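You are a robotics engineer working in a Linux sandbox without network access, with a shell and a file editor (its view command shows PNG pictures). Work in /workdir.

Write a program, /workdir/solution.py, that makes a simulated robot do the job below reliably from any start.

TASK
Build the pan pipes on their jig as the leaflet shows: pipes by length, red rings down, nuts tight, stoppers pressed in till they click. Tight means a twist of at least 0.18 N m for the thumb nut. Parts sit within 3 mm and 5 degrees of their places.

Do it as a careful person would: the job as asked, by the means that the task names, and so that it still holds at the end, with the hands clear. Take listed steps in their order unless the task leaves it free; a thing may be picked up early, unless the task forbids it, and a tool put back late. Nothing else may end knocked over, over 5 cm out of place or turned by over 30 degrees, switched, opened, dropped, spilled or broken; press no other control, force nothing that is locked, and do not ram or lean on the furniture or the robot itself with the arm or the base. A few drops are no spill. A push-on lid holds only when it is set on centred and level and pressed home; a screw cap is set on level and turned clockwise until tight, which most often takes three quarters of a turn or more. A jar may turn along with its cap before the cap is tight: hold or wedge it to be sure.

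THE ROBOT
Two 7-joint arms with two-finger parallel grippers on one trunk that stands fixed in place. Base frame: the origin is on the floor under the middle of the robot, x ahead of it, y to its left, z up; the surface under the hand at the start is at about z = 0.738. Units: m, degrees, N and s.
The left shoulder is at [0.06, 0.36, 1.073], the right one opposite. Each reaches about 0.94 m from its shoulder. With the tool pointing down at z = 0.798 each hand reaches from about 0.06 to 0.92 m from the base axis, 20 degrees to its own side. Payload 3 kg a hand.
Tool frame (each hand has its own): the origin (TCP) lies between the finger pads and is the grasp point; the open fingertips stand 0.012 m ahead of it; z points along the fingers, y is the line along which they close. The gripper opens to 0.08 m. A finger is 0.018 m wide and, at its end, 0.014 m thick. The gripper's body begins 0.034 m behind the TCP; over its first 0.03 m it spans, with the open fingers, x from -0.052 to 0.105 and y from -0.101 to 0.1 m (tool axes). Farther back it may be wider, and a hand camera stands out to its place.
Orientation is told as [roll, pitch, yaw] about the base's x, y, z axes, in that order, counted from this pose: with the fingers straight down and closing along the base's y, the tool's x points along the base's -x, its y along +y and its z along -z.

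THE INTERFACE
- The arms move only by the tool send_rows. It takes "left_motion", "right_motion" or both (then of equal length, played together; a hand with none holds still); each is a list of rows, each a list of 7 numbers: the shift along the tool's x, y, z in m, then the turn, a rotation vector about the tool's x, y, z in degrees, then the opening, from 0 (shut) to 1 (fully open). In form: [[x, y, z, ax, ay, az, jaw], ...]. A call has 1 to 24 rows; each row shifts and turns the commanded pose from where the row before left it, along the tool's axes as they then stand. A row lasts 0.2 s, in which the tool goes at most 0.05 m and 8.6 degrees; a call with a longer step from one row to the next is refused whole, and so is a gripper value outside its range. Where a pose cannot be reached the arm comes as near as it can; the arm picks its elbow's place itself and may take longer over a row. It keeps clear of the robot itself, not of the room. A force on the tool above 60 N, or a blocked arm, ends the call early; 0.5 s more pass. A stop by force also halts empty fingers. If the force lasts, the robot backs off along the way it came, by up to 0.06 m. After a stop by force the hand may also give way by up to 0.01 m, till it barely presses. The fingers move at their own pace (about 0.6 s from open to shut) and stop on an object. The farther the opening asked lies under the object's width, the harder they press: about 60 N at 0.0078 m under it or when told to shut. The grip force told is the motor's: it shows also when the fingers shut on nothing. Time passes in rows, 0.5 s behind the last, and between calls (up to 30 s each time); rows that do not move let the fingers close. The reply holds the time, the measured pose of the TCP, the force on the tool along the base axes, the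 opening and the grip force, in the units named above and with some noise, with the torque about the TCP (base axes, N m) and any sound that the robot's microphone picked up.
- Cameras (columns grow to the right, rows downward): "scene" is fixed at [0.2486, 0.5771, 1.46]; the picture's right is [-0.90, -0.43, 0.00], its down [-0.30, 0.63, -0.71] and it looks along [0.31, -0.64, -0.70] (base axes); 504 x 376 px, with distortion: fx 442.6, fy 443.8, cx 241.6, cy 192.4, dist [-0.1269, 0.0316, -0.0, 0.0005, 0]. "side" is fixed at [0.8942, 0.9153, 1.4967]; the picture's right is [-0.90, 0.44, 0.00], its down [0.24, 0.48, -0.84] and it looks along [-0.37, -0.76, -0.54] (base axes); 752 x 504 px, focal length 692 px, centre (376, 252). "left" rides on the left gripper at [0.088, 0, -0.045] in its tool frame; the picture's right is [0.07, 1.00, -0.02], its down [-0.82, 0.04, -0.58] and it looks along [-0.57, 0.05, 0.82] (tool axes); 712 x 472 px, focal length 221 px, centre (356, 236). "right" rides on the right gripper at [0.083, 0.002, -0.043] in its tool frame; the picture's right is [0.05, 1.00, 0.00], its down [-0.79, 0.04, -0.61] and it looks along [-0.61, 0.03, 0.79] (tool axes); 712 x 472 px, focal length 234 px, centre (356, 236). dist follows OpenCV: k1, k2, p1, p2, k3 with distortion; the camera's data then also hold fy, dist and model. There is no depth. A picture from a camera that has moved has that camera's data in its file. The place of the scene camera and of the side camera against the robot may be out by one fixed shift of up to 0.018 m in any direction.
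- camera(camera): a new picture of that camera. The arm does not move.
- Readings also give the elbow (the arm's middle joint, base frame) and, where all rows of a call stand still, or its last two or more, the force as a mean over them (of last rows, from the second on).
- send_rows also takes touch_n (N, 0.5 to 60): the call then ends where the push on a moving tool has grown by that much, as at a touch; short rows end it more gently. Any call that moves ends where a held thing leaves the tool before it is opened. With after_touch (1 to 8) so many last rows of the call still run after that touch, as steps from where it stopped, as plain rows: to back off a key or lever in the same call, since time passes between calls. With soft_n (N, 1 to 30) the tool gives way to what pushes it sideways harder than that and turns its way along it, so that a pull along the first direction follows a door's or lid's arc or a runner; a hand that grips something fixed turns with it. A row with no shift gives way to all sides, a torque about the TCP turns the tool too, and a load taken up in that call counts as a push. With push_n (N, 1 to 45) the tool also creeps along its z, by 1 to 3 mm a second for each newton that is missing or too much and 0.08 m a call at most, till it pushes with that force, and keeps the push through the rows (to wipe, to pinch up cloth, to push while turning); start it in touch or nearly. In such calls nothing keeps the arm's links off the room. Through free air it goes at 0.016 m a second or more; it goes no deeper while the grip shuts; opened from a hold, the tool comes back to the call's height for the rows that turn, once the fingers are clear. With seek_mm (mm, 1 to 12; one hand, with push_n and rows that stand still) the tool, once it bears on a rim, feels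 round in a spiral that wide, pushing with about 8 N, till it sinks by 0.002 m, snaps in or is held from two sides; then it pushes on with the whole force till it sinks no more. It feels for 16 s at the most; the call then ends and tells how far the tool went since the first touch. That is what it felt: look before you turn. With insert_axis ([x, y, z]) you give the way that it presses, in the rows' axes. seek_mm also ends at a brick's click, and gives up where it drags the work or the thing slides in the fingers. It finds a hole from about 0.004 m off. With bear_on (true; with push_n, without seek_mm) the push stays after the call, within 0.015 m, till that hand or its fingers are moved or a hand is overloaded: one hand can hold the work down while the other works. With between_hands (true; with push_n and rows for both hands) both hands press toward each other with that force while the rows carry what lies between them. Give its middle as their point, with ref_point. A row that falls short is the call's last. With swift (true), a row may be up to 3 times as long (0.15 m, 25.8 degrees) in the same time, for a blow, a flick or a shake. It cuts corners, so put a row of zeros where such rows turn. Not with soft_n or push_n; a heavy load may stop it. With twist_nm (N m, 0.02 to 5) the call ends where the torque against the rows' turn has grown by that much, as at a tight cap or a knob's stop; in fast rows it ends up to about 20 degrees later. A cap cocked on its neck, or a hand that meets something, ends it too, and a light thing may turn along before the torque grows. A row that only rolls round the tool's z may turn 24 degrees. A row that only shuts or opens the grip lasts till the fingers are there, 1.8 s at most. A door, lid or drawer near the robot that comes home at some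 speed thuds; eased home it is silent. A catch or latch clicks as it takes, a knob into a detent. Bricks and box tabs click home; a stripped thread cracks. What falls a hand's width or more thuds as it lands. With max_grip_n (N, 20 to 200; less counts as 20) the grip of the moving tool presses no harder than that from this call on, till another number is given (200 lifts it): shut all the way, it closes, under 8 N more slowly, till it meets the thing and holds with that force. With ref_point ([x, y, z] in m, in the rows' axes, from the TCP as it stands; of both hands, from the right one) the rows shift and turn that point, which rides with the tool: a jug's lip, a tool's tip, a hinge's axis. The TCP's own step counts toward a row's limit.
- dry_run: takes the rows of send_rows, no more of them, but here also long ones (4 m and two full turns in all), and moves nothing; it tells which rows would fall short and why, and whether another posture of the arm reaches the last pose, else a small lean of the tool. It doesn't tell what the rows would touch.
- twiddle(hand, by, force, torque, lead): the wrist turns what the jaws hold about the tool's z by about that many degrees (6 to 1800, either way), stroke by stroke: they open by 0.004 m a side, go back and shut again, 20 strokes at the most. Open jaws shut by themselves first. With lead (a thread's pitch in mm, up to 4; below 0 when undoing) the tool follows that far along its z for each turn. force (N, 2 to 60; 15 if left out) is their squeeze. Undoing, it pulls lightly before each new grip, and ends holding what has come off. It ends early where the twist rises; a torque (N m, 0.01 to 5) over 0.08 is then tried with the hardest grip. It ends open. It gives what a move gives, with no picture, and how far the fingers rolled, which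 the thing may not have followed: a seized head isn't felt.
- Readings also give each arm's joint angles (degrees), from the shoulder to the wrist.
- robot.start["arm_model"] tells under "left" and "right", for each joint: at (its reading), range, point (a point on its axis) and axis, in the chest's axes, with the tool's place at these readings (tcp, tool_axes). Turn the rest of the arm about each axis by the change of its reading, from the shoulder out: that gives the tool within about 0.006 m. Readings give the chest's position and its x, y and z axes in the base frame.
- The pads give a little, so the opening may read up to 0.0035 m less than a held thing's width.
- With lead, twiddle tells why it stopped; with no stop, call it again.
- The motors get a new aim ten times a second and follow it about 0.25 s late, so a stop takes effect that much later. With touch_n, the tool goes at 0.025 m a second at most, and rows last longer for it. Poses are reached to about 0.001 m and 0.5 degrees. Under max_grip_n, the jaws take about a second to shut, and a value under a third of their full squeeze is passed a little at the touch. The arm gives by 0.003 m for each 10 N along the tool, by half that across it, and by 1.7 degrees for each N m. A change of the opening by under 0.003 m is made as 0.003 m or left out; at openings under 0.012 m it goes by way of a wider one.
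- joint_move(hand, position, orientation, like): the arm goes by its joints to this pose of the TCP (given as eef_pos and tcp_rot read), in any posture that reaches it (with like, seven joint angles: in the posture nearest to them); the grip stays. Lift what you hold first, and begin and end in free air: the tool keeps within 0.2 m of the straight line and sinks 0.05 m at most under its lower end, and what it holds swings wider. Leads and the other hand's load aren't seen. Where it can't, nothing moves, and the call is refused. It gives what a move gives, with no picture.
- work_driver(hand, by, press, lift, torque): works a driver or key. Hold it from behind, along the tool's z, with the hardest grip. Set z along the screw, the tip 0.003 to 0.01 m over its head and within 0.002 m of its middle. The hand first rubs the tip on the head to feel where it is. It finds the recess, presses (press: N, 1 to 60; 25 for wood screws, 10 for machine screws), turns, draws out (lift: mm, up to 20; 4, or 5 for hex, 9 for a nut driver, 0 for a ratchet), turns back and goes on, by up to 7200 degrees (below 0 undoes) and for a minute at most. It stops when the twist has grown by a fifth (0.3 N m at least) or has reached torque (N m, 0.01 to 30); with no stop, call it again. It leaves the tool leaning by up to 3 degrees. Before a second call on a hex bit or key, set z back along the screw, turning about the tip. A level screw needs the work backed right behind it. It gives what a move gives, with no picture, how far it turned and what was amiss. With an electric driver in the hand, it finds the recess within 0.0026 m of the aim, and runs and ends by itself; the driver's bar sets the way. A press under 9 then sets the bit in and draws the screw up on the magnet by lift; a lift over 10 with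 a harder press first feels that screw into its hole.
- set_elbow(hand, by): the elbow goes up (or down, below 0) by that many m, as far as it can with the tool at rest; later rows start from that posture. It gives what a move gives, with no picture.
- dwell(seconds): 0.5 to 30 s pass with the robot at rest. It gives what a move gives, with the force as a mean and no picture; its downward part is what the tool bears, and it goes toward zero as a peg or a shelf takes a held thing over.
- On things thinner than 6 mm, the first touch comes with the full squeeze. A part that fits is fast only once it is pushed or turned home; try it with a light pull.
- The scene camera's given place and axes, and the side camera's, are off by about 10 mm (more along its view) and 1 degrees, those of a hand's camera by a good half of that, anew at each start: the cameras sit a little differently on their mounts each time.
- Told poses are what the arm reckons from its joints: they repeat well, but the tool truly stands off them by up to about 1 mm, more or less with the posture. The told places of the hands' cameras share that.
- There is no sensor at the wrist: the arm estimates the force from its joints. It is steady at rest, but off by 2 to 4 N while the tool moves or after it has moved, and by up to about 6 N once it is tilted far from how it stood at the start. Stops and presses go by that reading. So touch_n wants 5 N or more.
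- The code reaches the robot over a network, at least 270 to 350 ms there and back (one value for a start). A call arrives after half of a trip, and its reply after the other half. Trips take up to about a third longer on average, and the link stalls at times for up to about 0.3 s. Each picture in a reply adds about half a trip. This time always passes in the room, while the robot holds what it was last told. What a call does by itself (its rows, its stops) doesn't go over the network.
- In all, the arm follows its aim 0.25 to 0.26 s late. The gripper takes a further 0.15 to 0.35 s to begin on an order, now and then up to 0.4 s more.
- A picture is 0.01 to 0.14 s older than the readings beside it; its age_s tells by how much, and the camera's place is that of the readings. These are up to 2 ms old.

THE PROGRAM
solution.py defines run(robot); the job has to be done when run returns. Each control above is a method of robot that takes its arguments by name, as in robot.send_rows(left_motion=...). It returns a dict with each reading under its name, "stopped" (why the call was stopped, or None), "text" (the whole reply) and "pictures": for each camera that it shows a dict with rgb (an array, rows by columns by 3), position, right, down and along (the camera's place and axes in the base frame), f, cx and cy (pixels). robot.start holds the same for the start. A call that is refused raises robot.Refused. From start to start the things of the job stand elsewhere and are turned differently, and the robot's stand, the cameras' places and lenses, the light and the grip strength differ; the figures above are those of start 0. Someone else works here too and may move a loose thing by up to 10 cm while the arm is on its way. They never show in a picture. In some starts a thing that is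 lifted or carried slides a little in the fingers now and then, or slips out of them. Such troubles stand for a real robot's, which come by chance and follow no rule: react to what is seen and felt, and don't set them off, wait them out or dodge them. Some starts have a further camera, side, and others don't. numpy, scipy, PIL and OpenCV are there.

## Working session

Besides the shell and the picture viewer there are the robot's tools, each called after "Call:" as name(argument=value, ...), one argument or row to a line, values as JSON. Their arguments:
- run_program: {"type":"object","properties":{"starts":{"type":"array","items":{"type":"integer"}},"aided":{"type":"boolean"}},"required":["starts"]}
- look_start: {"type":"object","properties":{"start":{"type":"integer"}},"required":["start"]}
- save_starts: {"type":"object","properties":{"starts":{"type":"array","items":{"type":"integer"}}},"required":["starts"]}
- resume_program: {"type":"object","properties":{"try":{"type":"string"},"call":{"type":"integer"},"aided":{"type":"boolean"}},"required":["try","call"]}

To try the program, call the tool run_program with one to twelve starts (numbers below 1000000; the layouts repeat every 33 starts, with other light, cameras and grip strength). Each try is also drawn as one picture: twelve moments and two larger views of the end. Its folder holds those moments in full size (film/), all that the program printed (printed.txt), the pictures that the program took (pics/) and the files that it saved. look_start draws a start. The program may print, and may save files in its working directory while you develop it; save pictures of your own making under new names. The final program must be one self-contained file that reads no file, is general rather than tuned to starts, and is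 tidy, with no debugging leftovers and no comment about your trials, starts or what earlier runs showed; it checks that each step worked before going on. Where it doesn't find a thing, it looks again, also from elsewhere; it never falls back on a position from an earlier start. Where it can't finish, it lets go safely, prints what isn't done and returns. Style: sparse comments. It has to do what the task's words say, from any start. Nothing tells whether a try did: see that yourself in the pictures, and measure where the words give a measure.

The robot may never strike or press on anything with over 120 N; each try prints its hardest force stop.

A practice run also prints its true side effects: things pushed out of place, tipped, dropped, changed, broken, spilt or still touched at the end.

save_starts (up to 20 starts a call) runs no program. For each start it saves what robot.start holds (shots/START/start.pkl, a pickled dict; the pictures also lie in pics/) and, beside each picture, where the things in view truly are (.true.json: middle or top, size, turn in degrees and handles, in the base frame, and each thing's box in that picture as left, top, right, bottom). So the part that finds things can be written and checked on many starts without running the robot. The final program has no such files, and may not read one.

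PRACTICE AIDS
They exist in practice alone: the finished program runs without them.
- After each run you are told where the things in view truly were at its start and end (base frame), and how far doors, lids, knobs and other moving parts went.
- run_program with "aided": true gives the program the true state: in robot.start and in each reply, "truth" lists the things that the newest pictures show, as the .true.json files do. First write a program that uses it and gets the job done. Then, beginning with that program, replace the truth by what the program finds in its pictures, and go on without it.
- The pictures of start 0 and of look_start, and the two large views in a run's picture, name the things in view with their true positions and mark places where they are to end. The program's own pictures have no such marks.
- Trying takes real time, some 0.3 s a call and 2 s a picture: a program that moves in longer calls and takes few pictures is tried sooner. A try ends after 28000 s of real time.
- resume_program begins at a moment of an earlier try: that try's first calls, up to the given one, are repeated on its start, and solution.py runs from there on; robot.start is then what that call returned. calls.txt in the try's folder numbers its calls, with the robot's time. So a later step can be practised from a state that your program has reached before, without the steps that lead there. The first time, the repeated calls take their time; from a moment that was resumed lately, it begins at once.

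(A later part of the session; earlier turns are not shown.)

```bash
cd /workdir; cat src/f_job.py
```

```text
# x, z: the place on the jig; lead: how far above it the part meets the work; short: how far above it the part may stop.
Seat = namedtuple('Seat', 'name kind x z lead short')
BAND_SEATS = [Seat('post band', 'post band', 0, POCKET_FLOOR, POCKET_TOP - POCKET_FLOOR, 3.3),
              Seat('plain band', 'plain band', 0, BAND_TOP - BAND_THICK, POST_TOP - COLLAR_TOP, 3.3)]
NUT_SEATS = [Seat(name, 'nut', x, BAND_TOP, POCKET_FLOOR + POST_TOP - BAND_TOP, 8.5)
             for name, x in (('right nut', -POST_X), ('left nut', POST_X))]
PIPE_SEATS = [Seat(kind, kind, x, JIG_TOP, BAND_TOP - JIG_TOP, 9) for kind, x in zip(PIPES, HOLES_X)]
STOPPER_SEATS = [Seat(f'stopper of {kind}', 'stopper', x, JIG_TOP + PIPES[kind] - SHANK, SHANK, 7)
                 for kind, x in zip(PIPES, HOLES_X)]
TIGHT = .18
GRIP_FORCE = {'band': 50, 'nut': 28, 'pipe': 28, 'stopper': 38}
EYE = np.array([85, 0, -44])
# Where a camera looks at first: x toward its own side, y, distance, yaw and pitch.
TOUR = ((20, 0, 260, 0, 30), (20, 0, 240, 0, -5), (20, 0, 240, 50, 5), (20, 0, 210, -50, 30), (0, 0, 220, -100, 0),
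        (190, -110, 360, 0, 30), (310, -110, 360, 0, 30), (260, -20, 360, 0, 30))
# Where a laden hand looks at the seat from: toward the seat, sideways and up.
LOOKOUTS = (0, 55, 60), (0, 50, 100), (0, 25, 70), (0, 55, 5), (0, 0, 35)
BAND_LOOKOUTS = (-70, 80, 0), (-20, 80, 0), (-20, 80, 50)
# Where a part is tried in turn, along and across the camera's view, when it lands on the rim of its seat.
PECKS = (0, 0), (0, 0), (1, 0), (-1, 0), (0, .8), (0, -.8), (2, 0), (-2, 0), (3.2, 0), (-3.2, 0)


def eye_over(point, distance, yaw=0., pitch=30.):
    """The tool pose whose camera looks at the point."""
    return tool(point, yaw, pitch) @ pose(np.multiply([.59, 0, -.81], distance) - EYE)


def viewpoint(arm, goal):
    """The goal; a camera that has to stay short of it looks farther ahead."""
    short = (arm.within_reach(goal) - goal)[:3, 3] @ goal[:3, 0]
    return arm.within_reach(goal @ pose(EYE, pitch=-np.clip(short / 6, 0, 18)) @ pose(-EYE))


def clearance(thing):
    return 38 if thing.kind in PIPES else 26


def aligned(arm, goal, target):
    """The tool pose near the goal that puts the arm's load on the target."""
    turn = heading((inv(target) @ goal @ arm.grasp)[:3, 0])
    return target @ pose(yaw=round(turn / 180) * 180 if family(arm.load.kind) == 'band' else turn) @ inv(arm.grasp)


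class Job:
    def __init__(self, robot):
        self.arms = [Arm(robot, side) for side in ('right', 'left')]
        self.bench = self.planner = self.origin = self.vanished = None
        self.parts = {}

    def find_rings(self, arm):
        for spot in ((600, -120), (560, 60), (500, -260), (680, -200), (450, 0)):
            arm.move(arm.within_reach(tool([*spot, 1110], 0, 30)), rest=2)
            view = arm.look()
            for row in find_rows(*view.discs(pose([580, 0, 755]), (330, 480), (6.2, 0, -1), (12.5, 1, 1)), RINGS_X, 1):
                return Thing('rings', row @ pose(-10 * UP))
        raise Trouble('the work is nowhere to be seen')

    def tour(self, arm, rings):
        """Calibrates the arm's camera on the row of rings and returns the views that show its half of the mat."""
        views, sightings = [], []
        for x, y, distance, yaw, pitch in TOUR:
            goal = viewpoint(arm, eye_over(rings.world([x * arm.sign, y, 0]), distance, yaw * arm.sign, pitch))
            high = rings.T[2, 3] + (190 if views and x < 100 else 280)
            arm.follow(through(arm.aim, *map(arm.within_reach, (at_level(arm.aim, high), at_level(goal, high), goal))), 80, 3)
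            views.append(arm.look())
            if len(views) == 1:
                mat = rings.world(list(itertools.product(range(-200, 201, 10), range(-50, 51, 10), [0])))
                arm.camera.gain = 128 / np.median(sample(views[0].rgb, views[0].project(mat[views[0].shows(mat)])), 0)
                fit([rings], views, (7, 7, 3, 0, 0, 1))
                centre_rings(rings, views)
            if sighting := sight_rings(views[-1], rings, 7):
                sightings.append(sighting)
                error = calibrate(sightings, rings)
        arm.move(shifted(parking(rings, arm), [100, -100 * arm.sign, 0]))
        arm.fold(parking(rings, arm))
        if len(sightings) < 5 or error > 1:
            arm.camera = Camera()
            raise Trouble(f'the {arm.side} camera could not be calibrated')
        return [views[0], views[3], *views[-3:]]

    def locate(self):
        for arm in self.arms:
            arm.move(at_level(arm.aim, 1110))
        self.arms[1].move(tool([420, 420, 1110]))
        rings = self.find_rings(self.arms[0])
        views = [view for arm in self.arms for view in self.tour(arm, rings)]
        centre_rings(rings, views)
        fit([rings], views, (1, 1, 1, 0, 0, .3, .5))
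        self.bench = Bench(rings)
        self.planner = Planner(self.bench, self.arms)
        self.follow_work(views[:2])
        self.bench.search(views)
        self.vanished = rings.middle

    def park(self, arm):
        spot = parking(self.bench.rings, arm)
        if arm.height_over(spot) < -30:
            arm.retreat(self.planner.room(arm).way_to(shifted(spot, [135, -280 * arm.sign, 0]), arm.gap))
        if apart(spot, arm.aim, 8, 5):
            arm.fold(spot)

    def travel(self, arm, goal, opening=None, ignore=()):
        self.park(self.planner.partner(arm))
        if arm.twisted and not arm.load and norm((goal - arm.aim)[:2, 3]) > 30:
            self.park(arm)
        arm.follow(self.planner.room(arm, *ignore).way_to(goal, max(arm.gap, opening or 0)), opening, rest=2)

    def look_at(self, point, distance):
        goal = eye_over(point, distance)
        arm = min(self.arms, key=lambda arm: norm(arm.within_reach(goal) - goal) + norm(arm.aim - goal) / 5)
        self.travel(arm, viewpoint(arm, goal), 80)
        return arm.look()

    def overviews(self, near):
        spots = [(x, -90, 0) for x in (-330, -210, -70, 70, 210, 330)] + [(x, 70, 0) for x in (-280, -100, 100, 280)]
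        spots = self.bench.rings.world(spots) + self.planner.whim * self.planner.random.normal(size=3) * [2, 2, 0]
        for spot in sorted(spots, key=lambda spot: norm(spot - near)):
            with suppress(NoWay):
                yield self.look_at(spot, 350)

    def survey(self, near):
        """Looks over the mat, beginning near that point, until nothing is missing."""
        views, source = [], self.overviews(near)
        while self.bench.missing and (view := next(source, None)):
            views.append(view)
            self.bench.check(view, PIPES)
            self.bench.search(views, hasty=True)
            if len(views) == 4:
                self.bench.search_fallen(views)
        self.bench.search_fallen(views)
        self.bench.search(views)

    def survey_anew(self):
        views = list(self.overviews(self.bench.rings.world([-400, 0, 0])))
        known, self.bench.loose = self.bench.loose, []
        self.bench.search(views)
        self.bench.search_fallen(views)
        for thing in known:
            self.bench.add(thing)

    def observe(self, arm):
        view = arm.look()
        for thing in self.bench.check(view, KIT):
            self.vanished = thing.middle
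        if self.vanished is not None:
            self.bench.search([view], hasty=True)
        return view

    def follow_work(self, views):
        if not (self.bench.follow_work(views) or self.bench.find_work(views[0]) and self.bench.follow_work(views)):
            raise Trouble('the jig is not where it was')

    def follow_load(self, arm):
        """Takes a view and measures in it how the load lies in the fingers: about as it was taken, or slid."""
        view, load, frame = arm.look(), arm.load, pose(arm.T[:3, 3], angles(arm.T)[0])
        if Trace([load], view, self.bench.things).share > .2:
            edge_on = load.kind == 'stopper' or load.kind == 'nut' and angles(arm.T)[1] < -30
            free = (0, 1, 1, 0, 0, 0) if edge_on else (0, 1, 1, 1, 1, 0) if load.kind in PIPES else 1
            roll = 9 if family(load.kind) == 'band' else .3
            spreads = np.multiply([(.6, .4, .6, .3, 1, .3), (3, .4, 4, roll, 6, .3)], free)
            trials = [self.bench.make(load.kind, load.T) for _ in spreads]
            scores = [fit([trial], [view], spread, self.bench.things, frame, 3) for trial, spread in zip(trials, spreads)]
            if max(scores) < .7 * Bench.SURE[family(load.kind)]:
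                raise Trouble(f'the {load.kind} is not held as planned')
            seen = trials[int(scores[1] > 1.1 * scores[0])]
            if load.kind not in PIPES or self.bench.follow_tip(seen, view, frame[:3, 3]):
                load.T, arm.grasp = seen.T, inv(arm.T) @ seen.T
        view.carried.append(self.bench.make(load.kind, load.T))
        return view

    def reach(self, move):
        """Brings the fingers to the thing, unless a closer look calls for a new plan."""
        arm, thing, bench = move.arm, move.thing, self.bench
        planned, views = thing.T @ move.hold, []
        for lift, ignore in ((115, []), (clearance(thing), [thing])):
            self.travel(arm, lifted(thing.T @ move.hold, lift), move.opening, ignore)
            views.append(self.observe(arm))
            if self.vanished is not None or apart(planned, thing.T @ move.hold, 4, 12):
                return False
        if thing.kind in PIPES and not leans(thing) and bench.identify(thing, views).kind != thing.kind:
            raise Trouble(f'what was taken for {thing.kind} has another length')
        fit([thing], views, np.maximum(doubt_of(thing, .7), (0, 0, .7, 0, 0, 0)), bench.things)
        arm.settle(lifted(thing.T @ move.hold, clearance(thing) - 4))
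        if arm.descend(thing.T @ move.hold, 2 * (move.rest is not None and not stance(thing))) > 2.5:
            raise Trouble(f'the fingers were stopped on the way to the {thing.kind}')
        return True

    def take(self, move):
        arm, thing = move.arm, move.thing
        arm.jaws(0, 2, max_grip_n=GRIP_FORCE[family(thing.kind)])
        if abs(arm.gap - move.width + 1) > (3 if move.rest is None or thing.kind in PIPES else 9):
            arm.jaws(move.opening)
            raise Trouble(f'the grip missed the {thing.kind}')
        arm.load, arm.grasp = thing, pose((inv(arm.T) @ thing.T @ move.hold)[:3, 3] * [1, 0, 1]) @ inv(move.hold)
        self.origin = thing.T
        self.bench.loose.remove(thing)
        self.bench.held.append(thing)
        arm.rise(clearance(thing))

    def shove(self, move):
        arm, start = move.arm, at_level(move.arm.aim, move.goal[2, 3])
        self.bench.loose.remove(move.thing)
        self.vanished = move.rest[:3, 3]
        arm.send([start] + between(start, move.goal, 5), touch_n=14)
        arm.move(shifted(arm.aim, 3 * unit((start - move.goal)[:3, 3]) + 3 * UP), 2)
        arm.rise(32)

    def let_go(self, arm, place, among):
        thing, arm.load = arm.load, None
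        thing.T = place
        self.bench.held.remove(thing)
        among.append(thing)
        arm.jaws(arm.gap + 6.5, 1)
        arm.rise(32)

    def put_down(self, arm, goal, target, place):
        """Sets the load down in the target pose, from which it settles in the given place."""
        height = 14 if arm.load.radius < 30 else 32
        for _ in range({'pipe': 2, 'band': 1}.get(family(arm.load.kind), 0) * int(target[2, 2] > .9)):
            self.travel(arm, lifted(goal, height))
            self.follow_load(arm)
            goal = aligned(arm, goal, target)
        self.travel(arm, lifted(goal, height))
        if arm.descend(goal, 3) > height - 10:
            raise Trouble(f'something is in the way under the {arm.load.kind}')
        self.let_go(arm, place, self.bench.loose)

    def host(self, seat):
        if seat.kind == 'stopper':
            return [self.parts[PIPE_SEATS[STOPPER_SEATS.index(seat)]]]
        return [self.parts[BAND_SEATS[0]]] if seat.kind == 'nut' else []

    def target(self, seat):
        jig = self.bench.jig
        at = jig.world([seat.x, 0, seat.z])
        for host in self.host(seat):
            at = host.world([seat.x, 0, seat.z - POCKET_FLOOR] if seat.kind == 'nut' else UP * (host.height - SHANK))
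        return pose(at, heading(jig.T[:3, 0]))

    def lookout(self, arm, above):
        """A pose beside the given one from which the load does not hide its seat; a band stays low over the stoppers."""
        level, room, found = pose(yaw=angles(above)[0]), self.planner.room(arm), [(np.inf, above)]
        offsets, stride = LOOKOUTS, np.inf
        if family(arm.load.kind) == 'band':
            above, offsets, stride = at_level(above, self.bench.mat + 54), BAND_LOOKOUTS, 12
        for rank, (back, side, lift) in enumerate(offsets):
            poses = np.array([shifted(above, apply(level, [back, side * sign, lift])) for sign in (1, -1)])
            if best := self.planner.choose(room, poses, arm.gap, stride):
                found.append((best[0] + 6 * rank, best[1]))
        return cheapest(found)[1]

    def sight(self, arm, goal, seat):
        """Measures the load and its seat from two places, and returns the tool pose that joins them."""
        views = []
        for first in (True, False):
            above = shifted(goal, UP * (seat.lead + 9))
            self.travel(arm, self.lookout(arm, above) if first else above, ignore=[] if first else self.host(seat))
            views.append(self.follow_load(arm))
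            if seat.kind != 'stopper':
                self.follow_work(views)
            for host in [] if first else self.host(seat):
                self.bench.follow_top(host, seat.x * (seat.kind == 'nut'), views)
            goal = aligned(arm, goal, self.target(seat))
        return goal

    def insert(self, arm, goal, seat):
        """Lowers the load and tells whether it has gone into its seat; if not, it is lifted clear again."""
        arm.settle(shifted(goal, UP * (seat.lead + 4)))
        left = arm.descend(goal, 4)
        if seat.kind == 'stopper' and 4 < left < seat.lead:
            left = arm.descend(goal, 6, (14,))
        hole = pose(self.target(seat)[:3, 3] + UP * (seat.lead - BAND_THICK / 2), angles(goal)[0])
        for pitch, roll in (2.2, 0), (-4.4, 0), (2.2, 1.6), (0, -3.2):
            if seat.kind in PIPES and seat.short <= left < seat.lead - 15:  # it stands on the lower band
                arm.rise(3.5)
                arm.move(hole @ pose(pitch=pitch, roll=roll) @ inv(hole) @ arm.aim, 2)
                left = arm.descend(goal, 4)
        if family(seat.kind) == 'band':
            if left > 2:
                arm.rub(3)
                arm.descend(goal, 4)
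            self.follow_load(arm)
            left = max(arm.height_over(goal), arm.load.world([[POST_X, 0, 0], [-POST_X, 0, 0]])[:, 2].max()
                       - self.target(seat)[2, 3] - 1)
        if left >= seat.short:
            arm.rise(goal[2, 3] + seat.lead + 9 - arm.aim[2, 3])
        return left < seat.short

    def build_in(self, move, seat):
        arm, goal = move.arm, move.goal
        try:
            for x, y in PECKS:
                goal = self.sight(arm, goal, seat)
                if apart(goal, move.goal, np.inf, 25):
                    raise Trouble(f'the {seat.kind} has turned in the fingers')
                if self.insert(arm, shifted(goal, apply(pose(yaw=angles(goal)[0]), [x, y, 0])), seat):
                    break
            else:
                raise Trouble(f'the {seat.kind} does not go in')
        except Slip:
            miss = (arm.load.T - self.target(seat))[:3, 3]
            if norm(miss[:2]) > 3:
                raise
            if miss[2] > 24 and seat.kind != 'nut':  # it is set in anew; a nut would catch on its thread
                self.let_go(arm, self.target(seat), self.bench.loose)
                raise
        self.parts[seat] = move.thing
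        self.let_go(arm, self.target(seat), self.bench.built)

    def confirm(self, seat, view):
        """A part that is not seen on its seat is looked for; if it turns up elsewhere, its step has failed."""
        bench, thing = self.bench, self.parts[seat]
        if not bench.is_seated(thing, view):
            bench.built.remove(self.parts.pop(seat))
            self.survey(thing.middle)
            if any(other.kind == thing.kind and norm(other.middle - thing.middle) > 8 for other in bench.loose):
                raise Trouble(f'the {seat.kind} did not stay in its place')
            bench.loose = [other for other in bench.loose if other.kind != thing.kind]
            bench.built.append(thing)
            self.parts[seat] = thing

    def give_up(self, seat):
        """The fingers have found the seat empty, so its part has to be looked for."""
        self.vanished = self.parts[seat].middle
        self.bench.built.remove(self.parts.pop(seat))
        raise Trouble(f'the {seat.kind} did not stay in its place')

    def mount(self, seat):
        """Brings a part to the seat, if need be by way of a rest on the mat, and returns the arm that did it."""
        for _ in range(10):
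            if self.vanished is not None or all(thing.kind != seat.kind for thing in self.bench.loose):
                self.survey(self.bench.rings.middle if self.vanished is None else self.vanished)
                self.vanished = None
            move = self.planner.plan(seat.kind, self.target(seat), *self.host(seat))
            if not move:
                raise Trouble(f'no {seat.kind} is within reach')
            if not self.reach(move):
                self.planner.whim += 1.5
            elif not move.opening:
                self.shove(move)
            else:
                self.take(move)
                if move.rest is None:
                    self.build_in(move, seat)
                    return move.arm
                self.put_down(move.arm, move.goal, move.goal @ inv(move.hold), move.rest)
        raise Trouble(f'the {seat.kind} could not be taken')

    def tighten(self, seat):
        at = self.target(seat)[:3, 3] + 16.5 * UP
        for margin in (3, 0, -3):  # standing pipes are planned for with a wide margin of their own
            arm, (yaw, stroke) = max(((arm, self.planner.sweep(arm, at, margin=margin)) for arm in self.arms),
                                     key=lambda pair: pair[1][1] - norm(pair[0].aim[:3, 3] - at) / 20)
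            if stroke >= 60:
                break
        else:
            raise Trouble('there is no room to turn the nut')
        opening, torques = 24.6 * self.bench.scale + 7, [0, 0]
        self.travel(arm, tool(at + 35 * UP, yaw), opening)
        self.follow_work([arm.look()])
        at = self.target(seat)[:3, 3] + 16.5 * UP
        arm.settle(tool(at + 18 * UP, yaw))
        if arm.descend(tool(at, yaw)) > 3:
            raise Trouble('the fingers do not get round the nut')
        for turned in range(0, 4200, stroke):
            arm.move(tool(at, yaw), rest=0)
            arm.jaws(0, max_grip_n=GRIP_FORCE['nut'])
            if arm.gap < 12:
                self.give_up(seat)
            if abs(arm.gap - 23.5 * self.bench.scale) > 3:
                raise Trouble('the grip missed the nut')
            stopped = arm.roll(stroke, 23.5 if turned + stroke < 1500 else 12, twist_nm=.24)
            arm.jaws(opening)
            arm.roll(20 - (yaw - angles(arm.aim)[0] + 20) % 360, 23.5)
            for _ in range(4 * stopped):  # the torque reading is only good at rest
                torques = sorted([*torques, arm.wrench(8)])
                if torques[-1] > 1.5 * TIGHT or torques[-3] > 1.15 * TIGHT:
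                    return arm.rise(35)
        raise Trouble('the nut does not get tight')

    def press(self, seat):
        """Presses the stopper home with the shut fingertips, unless it has clicked already."""
        if any(arm.snapped for arm in self.arms):
            return
        poses = shifted(self.target(seat) @ ALL_ROUND @ DOWNWARD, UP * (STOPPER_HEIGHT * self.bench.scale + 12.3))
        best = cheapest((*choice, arm) for arm in self.arms
                        if (choice := self.planner.choose(self.planner.room(arm, self.parts[seat]), poses, 0, 100)))
        if not best:
            raise Trouble('the stopper is out of reach')
        _, home, arm = best
        self.travel(arm, shifted(home, 16 * UP), 0)
        arm.settle(shifted(home, 12 * UP))
        arm.descend(home, 2)
        left = arm.push(home[2, 3] - 6) - home[2, 3]
        if left < -6:
            self.give_up(seat)
        if left > 3 and not arm.snapped:
            raise Trouble('the stopper does not go home')

    def fit_part(self, seat):
        if seat not in self.parts:
            for arm in self.arms:
                arm.snapped = False
            arm = self.mount(seat)
            if not self.host(seat):
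                self.confirm(seat, arm.look())
        if seat.kind == 'nut':
            self.tighten(seat)
        if seat.kind == 'stopper':
            self.press(seat)

    def recover(self):
        """Brings both hands clear and empty; what one still holds goes back where it came from."""
        for arm in self.arms:
            load, arm.load = arm.load, None
            arm.send([], rest=4)
            arm.aim = arm.T
            if load and arm.gap < 5:
                self.bench.held.remove(load)
                self.vanished = load.middle
            else:
                arm.load = load
            if not arm.load and arm.opening < 2 < arm.gap:
                arm.jaws(arm.gap + 7)
            if arm.aim[2, 3] < 1060:
                arm.rise(60 if arm.load else 30)
            if arm.load:
                self.put_down(arm, self.origin @ inv(arm.grasp), self.origin, self.origin)
        if self.planner:
            self.withdraw()

    def release(self):
        """Sets what a hand still holds down right under it."""
        for arm in self.arms:
            if arm.load:
                arm.descend(at_level(arm.aim, self.bench.mat))
                self.let_go(arm, arm.load.T, self.bench.loose)

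    def withdraw(self):
        for arm in sorted(self.arms, key=lambda arm: arm.aim[2, 3]):
            self.park(arm)

    def steps(self):
        yield 'find the work', self.locate
        for seat in BAND_SEATS + NUT_SEATS + PIPE_SEATS + STOPPER_SEATS:
            yield f'fit the {seat.name}', partial(self.fit_part, seat)
        yield 'bring the hands clear', self.withdraw

    def attempt(self, name, step, errors):
        """Tries the step until it works; slips come by chance, but other failures call for other choices and a new look."""
        failures, last = 0, None
        for _ in range(18):
            try:
                if self.planner:
                    self.planner.whim = 3. * failures
                if last:
                    self.recover()
                if self.planner and failures % 3 == 2 and not isinstance(last, Slip):
                    self.survey_anew()
                step()
                return True
            except errors as error:
                print(f'{name}: {error}')
                failures, last = failures + (not isinstance(error, Slip)), error
                if failures == 11:
                    break
        return False


def run(robot):
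    job, errors = Job(robot), (Trouble, robot.Refused)
    steps = list(job.steps())
    while steps and job.attempt(*steps[0], errors):
        steps.pop(0)
    if steps:
        for step in (job.recover, job.release, job.withdraw) if job.planner else ():
            with suppress(*errors):
                step()
        print('Not done:', '; '.join(name for name, _ in steps[:-1] or steps))
    else:
        print('The pan pipes are built.')
```

```bash
cd /workdir; cat src/e_plan.py
```

```text
# hold: the tool's pose on the thing; builds: whether the thing can be built in when it is held so.
Style = namedtuple('Style', 'cost hold width builds')
Move = namedtuple('Move', 'cost arm thing hold width opening goal rest')
ALL_ROUND = np.array([pose(yaw=yaw) for yaw in range(0, 360, 15)])


@lru_cache
def styles(kind, scale, standing):
    """The ways to take a thing in that stance, best first."""
    name, top, found = family(kind), Thing(kind, np.eye(4)).height * scale, []
    if name == 'band':
        for x, z in itertools.product(range(-135, 136, 5), (8, 10.5, 13.6, 17)):
            found.append(Style(abs(x) / 8 + z / 2 - 4, tool([x, 0, z]), 28.6 * scale, abs(x) < 50))
        slants = (15, 4), (15, 7.7), (15, 10.5), (30, 4), (30, 7), (45, 4), (60, 14), (75, 17), (90, 10.5), (90, 15), (90, 20)
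        for x, yaw, (roll, z) in itertools.product(range(-105, 106, 15), (0, 180), slants):
            width = BAND_THICK if roll > 45 else around(np.radians(roll)) @ (28.6, BAND_THICK, 0)
            hold = pose(UP * BAND_THICK / 2, roll=-roll) @ tool([x, 0, z], yaw)
            found.append(Style(abs(x) / 8 + roll % 90 / 3 + z / 3, hold, width * scale, False))
        if kind == 'post band':
            tips = np.array([(x, 0, POST_TOP) for x in (POST_X, -POST_X)]) * scale
            found = [style for style in found if hand_thing(style.hold, style.width).distance(tips).min() > 1]
            found += [Style(10, tool([x, -pitch / 12, 29], -90, pitch), 11.5, False) for x in tips[:, 0] for pitch in (0, -20, -39, -54)]
    elif name == 'nut' and standing > 0:
        for x, pitch in itertools.product((0, 6.5, -6.5), (0, -20, -33)):
            found.append(Style(2 * abs(x) - pitch, tool([x, 0, 14.3 - pitch / 14], 0, pitch), 24.6 * scale, x == pitch == 0))
    elif name == 'nut' and standing < 0:
        found.append(Style(0, pose(UP * top, pitch=180) @ tool([3, 0, 16], 0, -28), 24.6 * scale, False))
    elif name == 'nut':
        found.append(Style(0, tool([-4.5, 0, 15.7], 0, -45), 24.6 * scale, True))
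        for yaw, shallow in itertools.product((0, 180), (0, 6.5)):
            found.append(Style(2 * shallow, tool([-4.5 - shallow, 0, 8], 0, -90) @ pose(yaw=yaw), 24.6 * scale, False))
            found.append(Style(2 + shallow, tool([-6 - shallow, 0, top / 2], 0, -90) @ pose(yaw=yaw + 90), top, False))
    elif name == 'pipe' and standing:
        for (pitch, cost), depth in itertools.product(((0, 0), (-18, 2), (35, 8), (-35, 12)), (15, 5)):
            found.append(Style(cost + 5 - depth / 3, tool([0, 0, top - depth], 0, pitch), 16.8 * scale, True))
    elif name == 'pipe':
        for depth in (14, 22):
            found.append(Style(0, tool([-8, 0, top - depth], 0, -45), 16.8 * scale, False))
        for z, yaw, pitch in itertools.product(np.linspace(5, top - 5, 9), (0, 180), (0, -20, 19, 28, 40)):
            hold = pose(pitch=-90) @ tool([z, 0, 5.6 + min(abs(pitch) / 9, 3)], yaw, pitch)
            found.append(Style(abs(z / top - .5) * 20 + abs(pitch) / 5, hold, 16.8 * scale, False))
    elif standing > 0:
        for pitch in (0, -15, -28, -33, -41):
            found.append(Style(-pitch / 2, tool([0, 0, 10.2 * scale + 13.4 - pitch / 9], 0, pitch), 16.6 * scale, True))
    elif standing < 0:
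        for pitch in (-20, -28, -35):
            hold = pose(pitch=180) @ tool([0, 0, 16 - STOPPER_HEIGHT * scale], 0, pitch)
            found.append(Style(-pitch - 20, hold, 16.6 * scale, False))
    else:
        for pitch in (-48, -43):
            found.append(Style(0, tool([-8, 0, SHANK * scale + 9], 0, pitch), 16.6 * scale, True))
        for yaw, x, z, pitch in itertools.product(range(0, 360, 15), (0, -3, 3, -6, 6), (5.2, 14.4), (0, -12, -23, -35)):
            level = pose(pitch=-93) @ pose([14 * scale, 0, 0], yaw)
            across = apply(inv(level), surface_points(kind) * scale)[:, 1]
            cost = abs(x) + (z - 5.2) * (3 + 2 * (yaw % 180 != 90)) - pitch / 5 + abs(wrap(2 * yaw)) / 60 + abs(wrap(4 * yaw)) / 25
            hold = level @ tool([x, (across.max() + across.min()) / 2, z - pitch / 9], 0, pitch)
            found.append(Style(cost, hold, np.ptp(across) + 1.2, False))
    return sorted(found, key=lambda style: style.cost)


def landings(thing, rest):
    """Poses in which the thing can be let go so that it comes to lie in the rest pose, best first."""
    if family(thing.kind) == 'band':
        rolls = (0, 15, -15, 58, -58)[:5 if thing.kind == 'plain band' else 3]
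        return [rest @ pose([0, roll / 8 - 14.3 * np.sign(roll), 0], roll=roll) @ pose([0, 14.3 * np.sign(roll), 0])
                for roll in rolls]
    if stance(thing) < 0:
        lift, tilt = (4, 10) if thing.kind == 'nut' else (8.5, 22)
        rest = rest @ pose([-lift, 0, 6], pitch=tilt) @ pose(-6 * UP)
    return [rest] if thing.kind in PIPES else [rest, shifted(rest, 14 * UP)]


def within(columns, lows, highs, margin):
    """The points, given and returned as columns, that lie in or near one of the boxes."""
    inside = (columns > np.array(lows)[..., None] - margin) & (columns < np.array(highs)[..., None] + margin)
    return columns.compress(inside.all(1).any(0), 1)


def cheapest(options):
    return min(filter(None, options), key=lambda option: option[0], default=None)


class Room:
    """The obstacles for one arm, as points."""

    def __init__(self, bench, arm, parked, ignore, least_gap):
        self.bench, self.arm, self.least_gap, self.laden = bench, arm, least_gap, arm.load and arm.load not in ignore
        self.things = tuple(thing for thing in bench.things if thing not in [*ignore, arm.load])
        clouds = [thing.cloud((1.8 if thing in bench.loose else 1.3) if thing.kind in PIPES and stance(thing) else 1)
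                  for thing in self.things]
        edge = [(x, y, 0) for x in range(-400, 401, 6) for y in (113, 107, 101, 95, 80, 60)]
        foot = [(x, y, 5) for x in range(-162, 163, 4) for y in range(-42, 43, 4) if abs(x) == 162 or abs(y) == 42]
        other_arm = parked[:3, 3] + list(itertools.product(range(-245, 116, 45), range(-140, 141, 40), range(-270, 361, 45)))
        self.points = np.vstack(clouds + [bench.rings.world(edge), bench.jig.world(foot), other_arm])
        heights = range(0, 241, 20)
        self.bounds = bench.rings.world([(x, -258 - z / 2 * (abs(x) < 200), z) for x in range(-480, 481, 20) for z in heights]
                                        + [(x, y, z) for x in (480, -480) for y in range(-255, 150, 20) for z in heights])

    def gaps(self, poses, opening, points):
        """For each pose in turn, how far the hand, its load and the wrist stay from the points, up to 20."""
        bodies = [hand_thing(np.eye(4), opening)]
        if self.laden:
            bodies.append(Thing(self.arm.load.kind, self.arm.grasp, self.arm.load.scale))
        columns = points.T.copy()
        for T, _, wrist, hinge in zip(poses, *self.arm.posture(poses)):
            offsets = within(columns, [wrist], [wrist], 150).T - wrist
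            found = [norm(offsets - np.outer(np.clip(offsets @ hinge, -70, 70), hinge), axis=1) - 60, [20]]
            for body in bodies:
                low, high = body.extents(T)
                near = within(within(columns, [low.min(0)], [high.max(0)], 20), low, high, 20)
                found.append(body.distance(apply(inv(T), near.T)))
            yield np.concatenate(found).min()

    def costs(self, poses, opening):
        """How tight each pose is for the hand and the arm; infinite where it cannot be taken."""
        hand, slack = hand_thing(np.eye(4), opening), self.arm.posture(poses)[0]
        lows = np.array([hand.extents(T)[0][:, 2] for T in poses])
        fair = (slack > 0) & (lows[:, 0] > self.bench.mat + 2) & (lows.min(1) > [self.bench.ground(T[:3, 3]) - 1 for T in poses])
        costs = np.full(len(poses), np.inf)
        if fair.any():
            gaps, bounds = (np.array(list(self.gaps(poses[fair], opening, p))) for p in (self.points, self.bounds))
            raised = self.arm.posture(shifted(poses[fair], 90 * UP))[0]
            reach = norm(poses[fair, :2, 3] - self.arm.shoulder[:2], axis=1)
            costs[fair] = (np.where(gaps > self.least_gap, 20 / (1 + np.maximum(gaps, 0)) - 5 * np.minimum(gaps, 0), np.inf)
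                           + 2 * np.maximum(10 - bounds, 0) + 30 / (2 + slack[fair]) + np.maximum(2 - raised, 0)
                           + np.maximum(300 - reach, 0) / 2)
        return costs

    def route(self, goal, opening, margin, bend, long_way, rises):
        """Up, across and down, by the first of the rises that the obstacles and the arm allow."""
        start, arm = self.arm.aim, self.arm
        side = unit(np.cross(UP, goal[:3, 3] - start[:3, 3] + [1e-3, 0, 0]))
        at_start, at_goal = self.gaps([start, goal], opening, self.points)
        least_slack = min(0, *arm.posture([start, goal])[0]) - 3
        for rise in rises:
            a, b = (arm.raised(T, max(start[2, 3], goal[2, 3]) + rise) for T in (start, goal))
            across = [a] + between(a, b, (12 if self.laden else 30) / (1 + bool(bend)), 4 if bend else 8.2, long_way)
            across = [shifted(T, side * bend * np.sin(share)) for T, share in zip(across, np.linspace(0, np.pi, len(across)))]
            places = np.array(across)[:, :3, 3]
            needs = np.minimum(margin, at_goal - 1 + .3 * norm(places - b[:3, 3], axis=1))
            if margin < 8:
                needs = np.minimum(needs, at_start - 1 + .2 * norm(places - a[:3, 3], axis=1))
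            if (arm.posture(across)[0].min() > least_slack and norm(np.diff(places, axis=0), axis=1).max() < 49
                    and all(gap > need for gap, need in zip(self.gaps(across, opening, self.points), needs))):
                up = between(start, a, 30) + [a] if apart(start, a, 1, 1) else []
                down = [b] + between(b, goal, 25) if apart(goal, b, 1, 1) else [goal]
                return up + across[1:-1] + between(across[-2], b, 12) + down

    def way_to(self, goal, opening):
        """The widest and straightest route; of the first few, one that the arm manages from its present posture."""
        shapes = list(itertools.product((15, 8, 4), (0, 70, -70, 140, -140), (False, True), (range(0, 261, 20), range(-180, 0, 30))))
        if self.laden and family(self.arm.load.kind) == 'band':
            shapes = list(itertools.product([6], (0, 40, -40), [False], [(0, 12)])) + shapes
        tried = []
        for route in itertools.islice(filter(None, (self.route(goal, opening, *shape) for shape in shapes)), 7):
            if self.arm.manages(route):
                return route
            tried.append(route)
        if not tried:
            raise NoWay(f'no free way for the {self.arm.side} arm')
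        return tried[0]


class Planner:
    def __init__(self, bench, arms):
        self.bench, self.arms = bench, arms
        self.random, self.whim, self.chosen = np.random.default_rng(0), 0., {}

    def partner(self, arm):
        return next(other for other in self.arms if other is not arm)

    def room(self, arm, *ignore):
        return Room(self.bench, arm, parking(self.bench.rings, self.partner(arm)), ignore, .3 - self.whim / 12)

    def choose(self, room, poses, opening, stride=np.inf):
        """The cheapest of the poses that point down, with its cost; after a failure the choice varies."""
        poses = poses[poses[:, 2, 2] < -.6]
        if not len(poses):
            return None
        turns = np.abs(wrap(heading(poses[:, :2, 1].T) - heading(room.arm.aim[:3, 1])))
        costs = (room.costs(poses, opening) + turns / 90 + np.abs(poses[:, 2, :2]) @ (3, 12)
                 + norm(poses[:, :3, 3] - room.arm.aim[:3, 3], axis=1) / stride + self.whim * self.random.random(len(poses)))
        return (costs.min(), poses[costs.argmin()]) if np.isfinite(costs.min()) else None

    def recall(self, room, thing, poses, opening):
        """The choice among grips on the thing, made once for a plan; only on a long one may the fingers close aslant."""
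        key = room.arm, room.things, poses.tobytes(), opening
        if key not in self.chosen:
            self.chosen[key] = self.choose(room, poses[np.abs(poses[:, 2, 1]) < (.7 if thing.radius > 30 else .06)], opening)
        return self.chosen[key]

    def sweep(self, arm, at, ignore=(), margin=3.):
        """The yaw from which the hand can turn farthest clockwise about that point, and how far."""
        room, yaws = self.room(arm, *self.bench.built, *ignore), np.arange(0, 360, 10)
        poses = np.array([tool(at, yaw) for yaw in yaws])
        free = np.minimum(2 * arm.posture(poses)[0] + 3, list(room.gaps(poses, 34, room.points))) > margin
        runs = [np.argmin([*np.roll(free[::-1], i + 1), False]) * 10 - 10 for i in range(len(yaws))]
        stroke = min(max(runs) // 30 * 30, 210)
        return yaws[np.argmax(runs)] - (max(runs) - stroke) / 2, stroke

    def picks(self, room, thing, holds, width):
        for extra, cost in ((3.5, 8), (6, 3), (12, 0)):
            best = self.recall(room, thing, thing.T @ holds, width + extra)
            if not best:
                return
            yield best[0] + cost, best[1], width + extra

    def carry(self, things, target, building, ignore=()):
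        """The best way for one arm to take one of the things to the target pose."""
        best = None
        for thing, arm in itertools.product(things, self.arms):
            room = self.room(arm, thing, *ignore)
            turns = ALL_ROUND[::12] if family(thing.kind) == 'band' else ALL_ROUND
            for style in styles(thing.kind, thing.scale, 0 if leans(thing) and not building else stance(thing)):
                if best and best.cost < style.cost + 4:
                    break
                holds = turns @ style.hold
                pick = (style.builds and not askew(thing) or not building) and cheapest(self.picks(room, thing, holds, style.width))
                if building and family(thing.kind) in ('pipe', 'stopper'):  # from the left, the longer pipes would hide it
                    holds = holds[holds[:, 1, 1] > -.8]
                goal = pick and self.recall(room, thing, target @ holds, style.width + 5)
                if goal and building and thing.kind == 'nut' and stance(thing):
                    yaw, stroke = self.sweep(arm, goal[1][:3, 3], [thing, *ignore])
                    goal = stroke >= 60 and (900 / stroke, tool(goal[1][:3, 3], yaw))
                if goal:
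                    cost = style.cost + pick[0] + goal[0] + self.whim * self.random.random()
                    move = Move(cost, arm, thing, inv(thing.T) @ pick[1], style.width, pick[2], goal[1],
                                None if building else target)
                    best = cheapest([best, move])
        return best

    def rests(self, thing, flat, ignore=()):
        """Copies of the thing on free spots of the mat or the battens, lying on its side or standing."""
        bench, band = self.bench, family(thing.kind) == 'band'
        if band:
            poses = [pose([x, y - 6 * flat, 7.6 + 14.3 * flat], roll=-90 * flat)
                     for y in (75, 80, 70) for x in (0, -60, 60, -165, 165)]
        else:
            spots = list(itertools.product((280, -280, 350, -350), () if flat else (-110, 10)))
            spots += itertools.product((0, -110, 110, -165, 165, -220, 220), (45, 65))
            z, tilt = STANCES[thing.kind][1] if thing.kind in STANCES else (8, 90)
            poses = [pose([x, y, z + .1], yaw, tilt) @ pose(-UP * thing.height / 2) if flat else pose([x, y, 0])
                     for x, y in spots for yaw in range(0, 360, 30 if flat else 360)]
        others = np.vstack([other.cloud() for other in set(bench.things) - set(ignore) if other is not thing or thing.radius < 30])
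        others = others[others[:, 2] > bench.mat + 9 * band]
        rests = [bench.make(thing.kind, bench.rings.T @ T) for T in poses]
        gaps = [rest.distance(others[norm(others - rest.middle, axis=1) < rest.radius + 20]).min(initial=20) for rest in rests]
        return [rest for rest, gap in zip(rests, gaps) if gap > (5 if band else 16)]

    def detour(self, things, seat, ignore, limit):
        """A move that puts one of the things, which all lie alike, down where building it in costs less than the limit."""
        thing = things[0]
        onward = [move for rest in self.rests(thing, thing.kind in STANCES and stance(thing) < 1, ignore)
                  if (move := self.carry([rest], seat, True, [thing, *ignore]))]
        onward = [move.thing.T for move in sorted(onward, key=lambda move: move.cost) if move.cost < limit]
        if move := self.transfer(things, onward[:12], ignore):
            return move
        for rest in self.rests(thing, True, ignore) if leans(thing) else ():
            if (move := self.carry(things, rest.T, False, ignore)) and self.transfer([rest], onward[:3], [thing, *ignore]):
                return move

    def transfer(self, things, rests, ignore):
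        for targets in zip(*(landings(things[0], rest) for rest in rests)):
            for target, rest in zip(targets, rests):
                if move := self.carry(things, target, False, ignore):
                    return move._replace(rest=rest)

    def best_move(self, things, seat, ignore):
        best = self.carry(things, seat, True, ignore)
        for _, alike in itertools.groupby(sorted(things, key=stance), stance):
            if not best or best.cost > 30:
                best = cheapest([best, self.detour(list(alike), seat, ignore, best.cost - 5 if best else np.inf)])
        return best

    def clearing(self, things, seat, ignore):
        """A move that takes another loose thing out of the way to the things or their seat."""
        def nearness(other):
            return norm((np.array([seat[:3, 3]] + [thing.middle for thing in things]) - other.middle)[:, :2], axis=1).min()

        others = sorted((other for other in self.bench.loose if other not in things and nearness(other) < 220), key=nearness)
        if not self.best_move(things, seat, [*ignore, *others]):
            return None
        for other in others[::-1]:
            if self.best_move(things, seat, {*ignore, *others} - {other}):
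                others.remove(other)
        for other in others:
            rests = self.rests(other, stance(other) < 1)
            if move := self.transfer([other], [rest.T for rest in rests if nearness(rest) > max(150, nearness(other) + 30)], []):
                return move

    def strokes(self, thing, seat):
        """Strokes of the shut fingers, against its end or on top of it, that slide a long thing out past the jig's end."""
        jig = self.bench.jig
        ends = jig.local(thing.world(np.outer((0, thing.height), UP) if thing.kind in PIPES else [(145, 0, 8), (-145, 0, 8)]))
        for tail, lead in (ends, ends[::-1]):
            way, out = np.diag(np.sign([lead[0] - tail[0], tail[1], 0]))[:2]
            length = 200 - lead @ way
            if length < 15 or abs(unit(lead - tail)[2]) > .6:
                continue
            rest = self.bench.make(thing.kind, shifted(thing.T, jig.T[:3, :3] @ way * length))
            risk = length / 10 + 3 * max((lead - tail) @ out, 0) + 40 * (not self.best_move([rest], seat, [thing]))
            for arm, pitch, aside, (ahead, up, stroke, cost), guided in itertools.product(
                    self.arms, (0, -9, -16), (0, 6), ((-24, 8.5, length + 9, 0), (15, 20, 50, 30)), (True, False)):
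                start = tail + ahead * way + aside * out + up * UP
                end = start + stroke * way - 1.5 * UP + guided * out * min(58 - start @ out, 0) * min(stroke / 150, 1)
                yaw = heading(jig.T[:3, :3] @ -out)
                poses = np.array([tool(at, yaw, pitch) for at in jig.world(np.linspace(start, end, 8))])
                small = [other for other in self.bench.loose if other.radius < 30]
                cost += risk - 10 * guided + self.room(arm, thing).costs(poses[:1], 0)[0] + self.whim * self.random.random()
                if np.isfinite(cost) and np.isfinite(cost := cost + self.room(arm, thing, *small).costs(poses, 0).max()):
                    yield Move(cost, arm, thing, inv(thing.T) @ poses[0], 0, 0, poses[-1], rest.T)

    def plan(self, kind, seat, *ignore):
        self.chosen.clear()
        things = [thing for thing in self.bench.loose if thing.kind == kind]
        return (self.best_move(things, seat, ignore) or self.clearing(things, seat, ignore)
                or cheapest(move for thing in things if thing.radius > 30 for move in self.strokes(thing, seat)))
```

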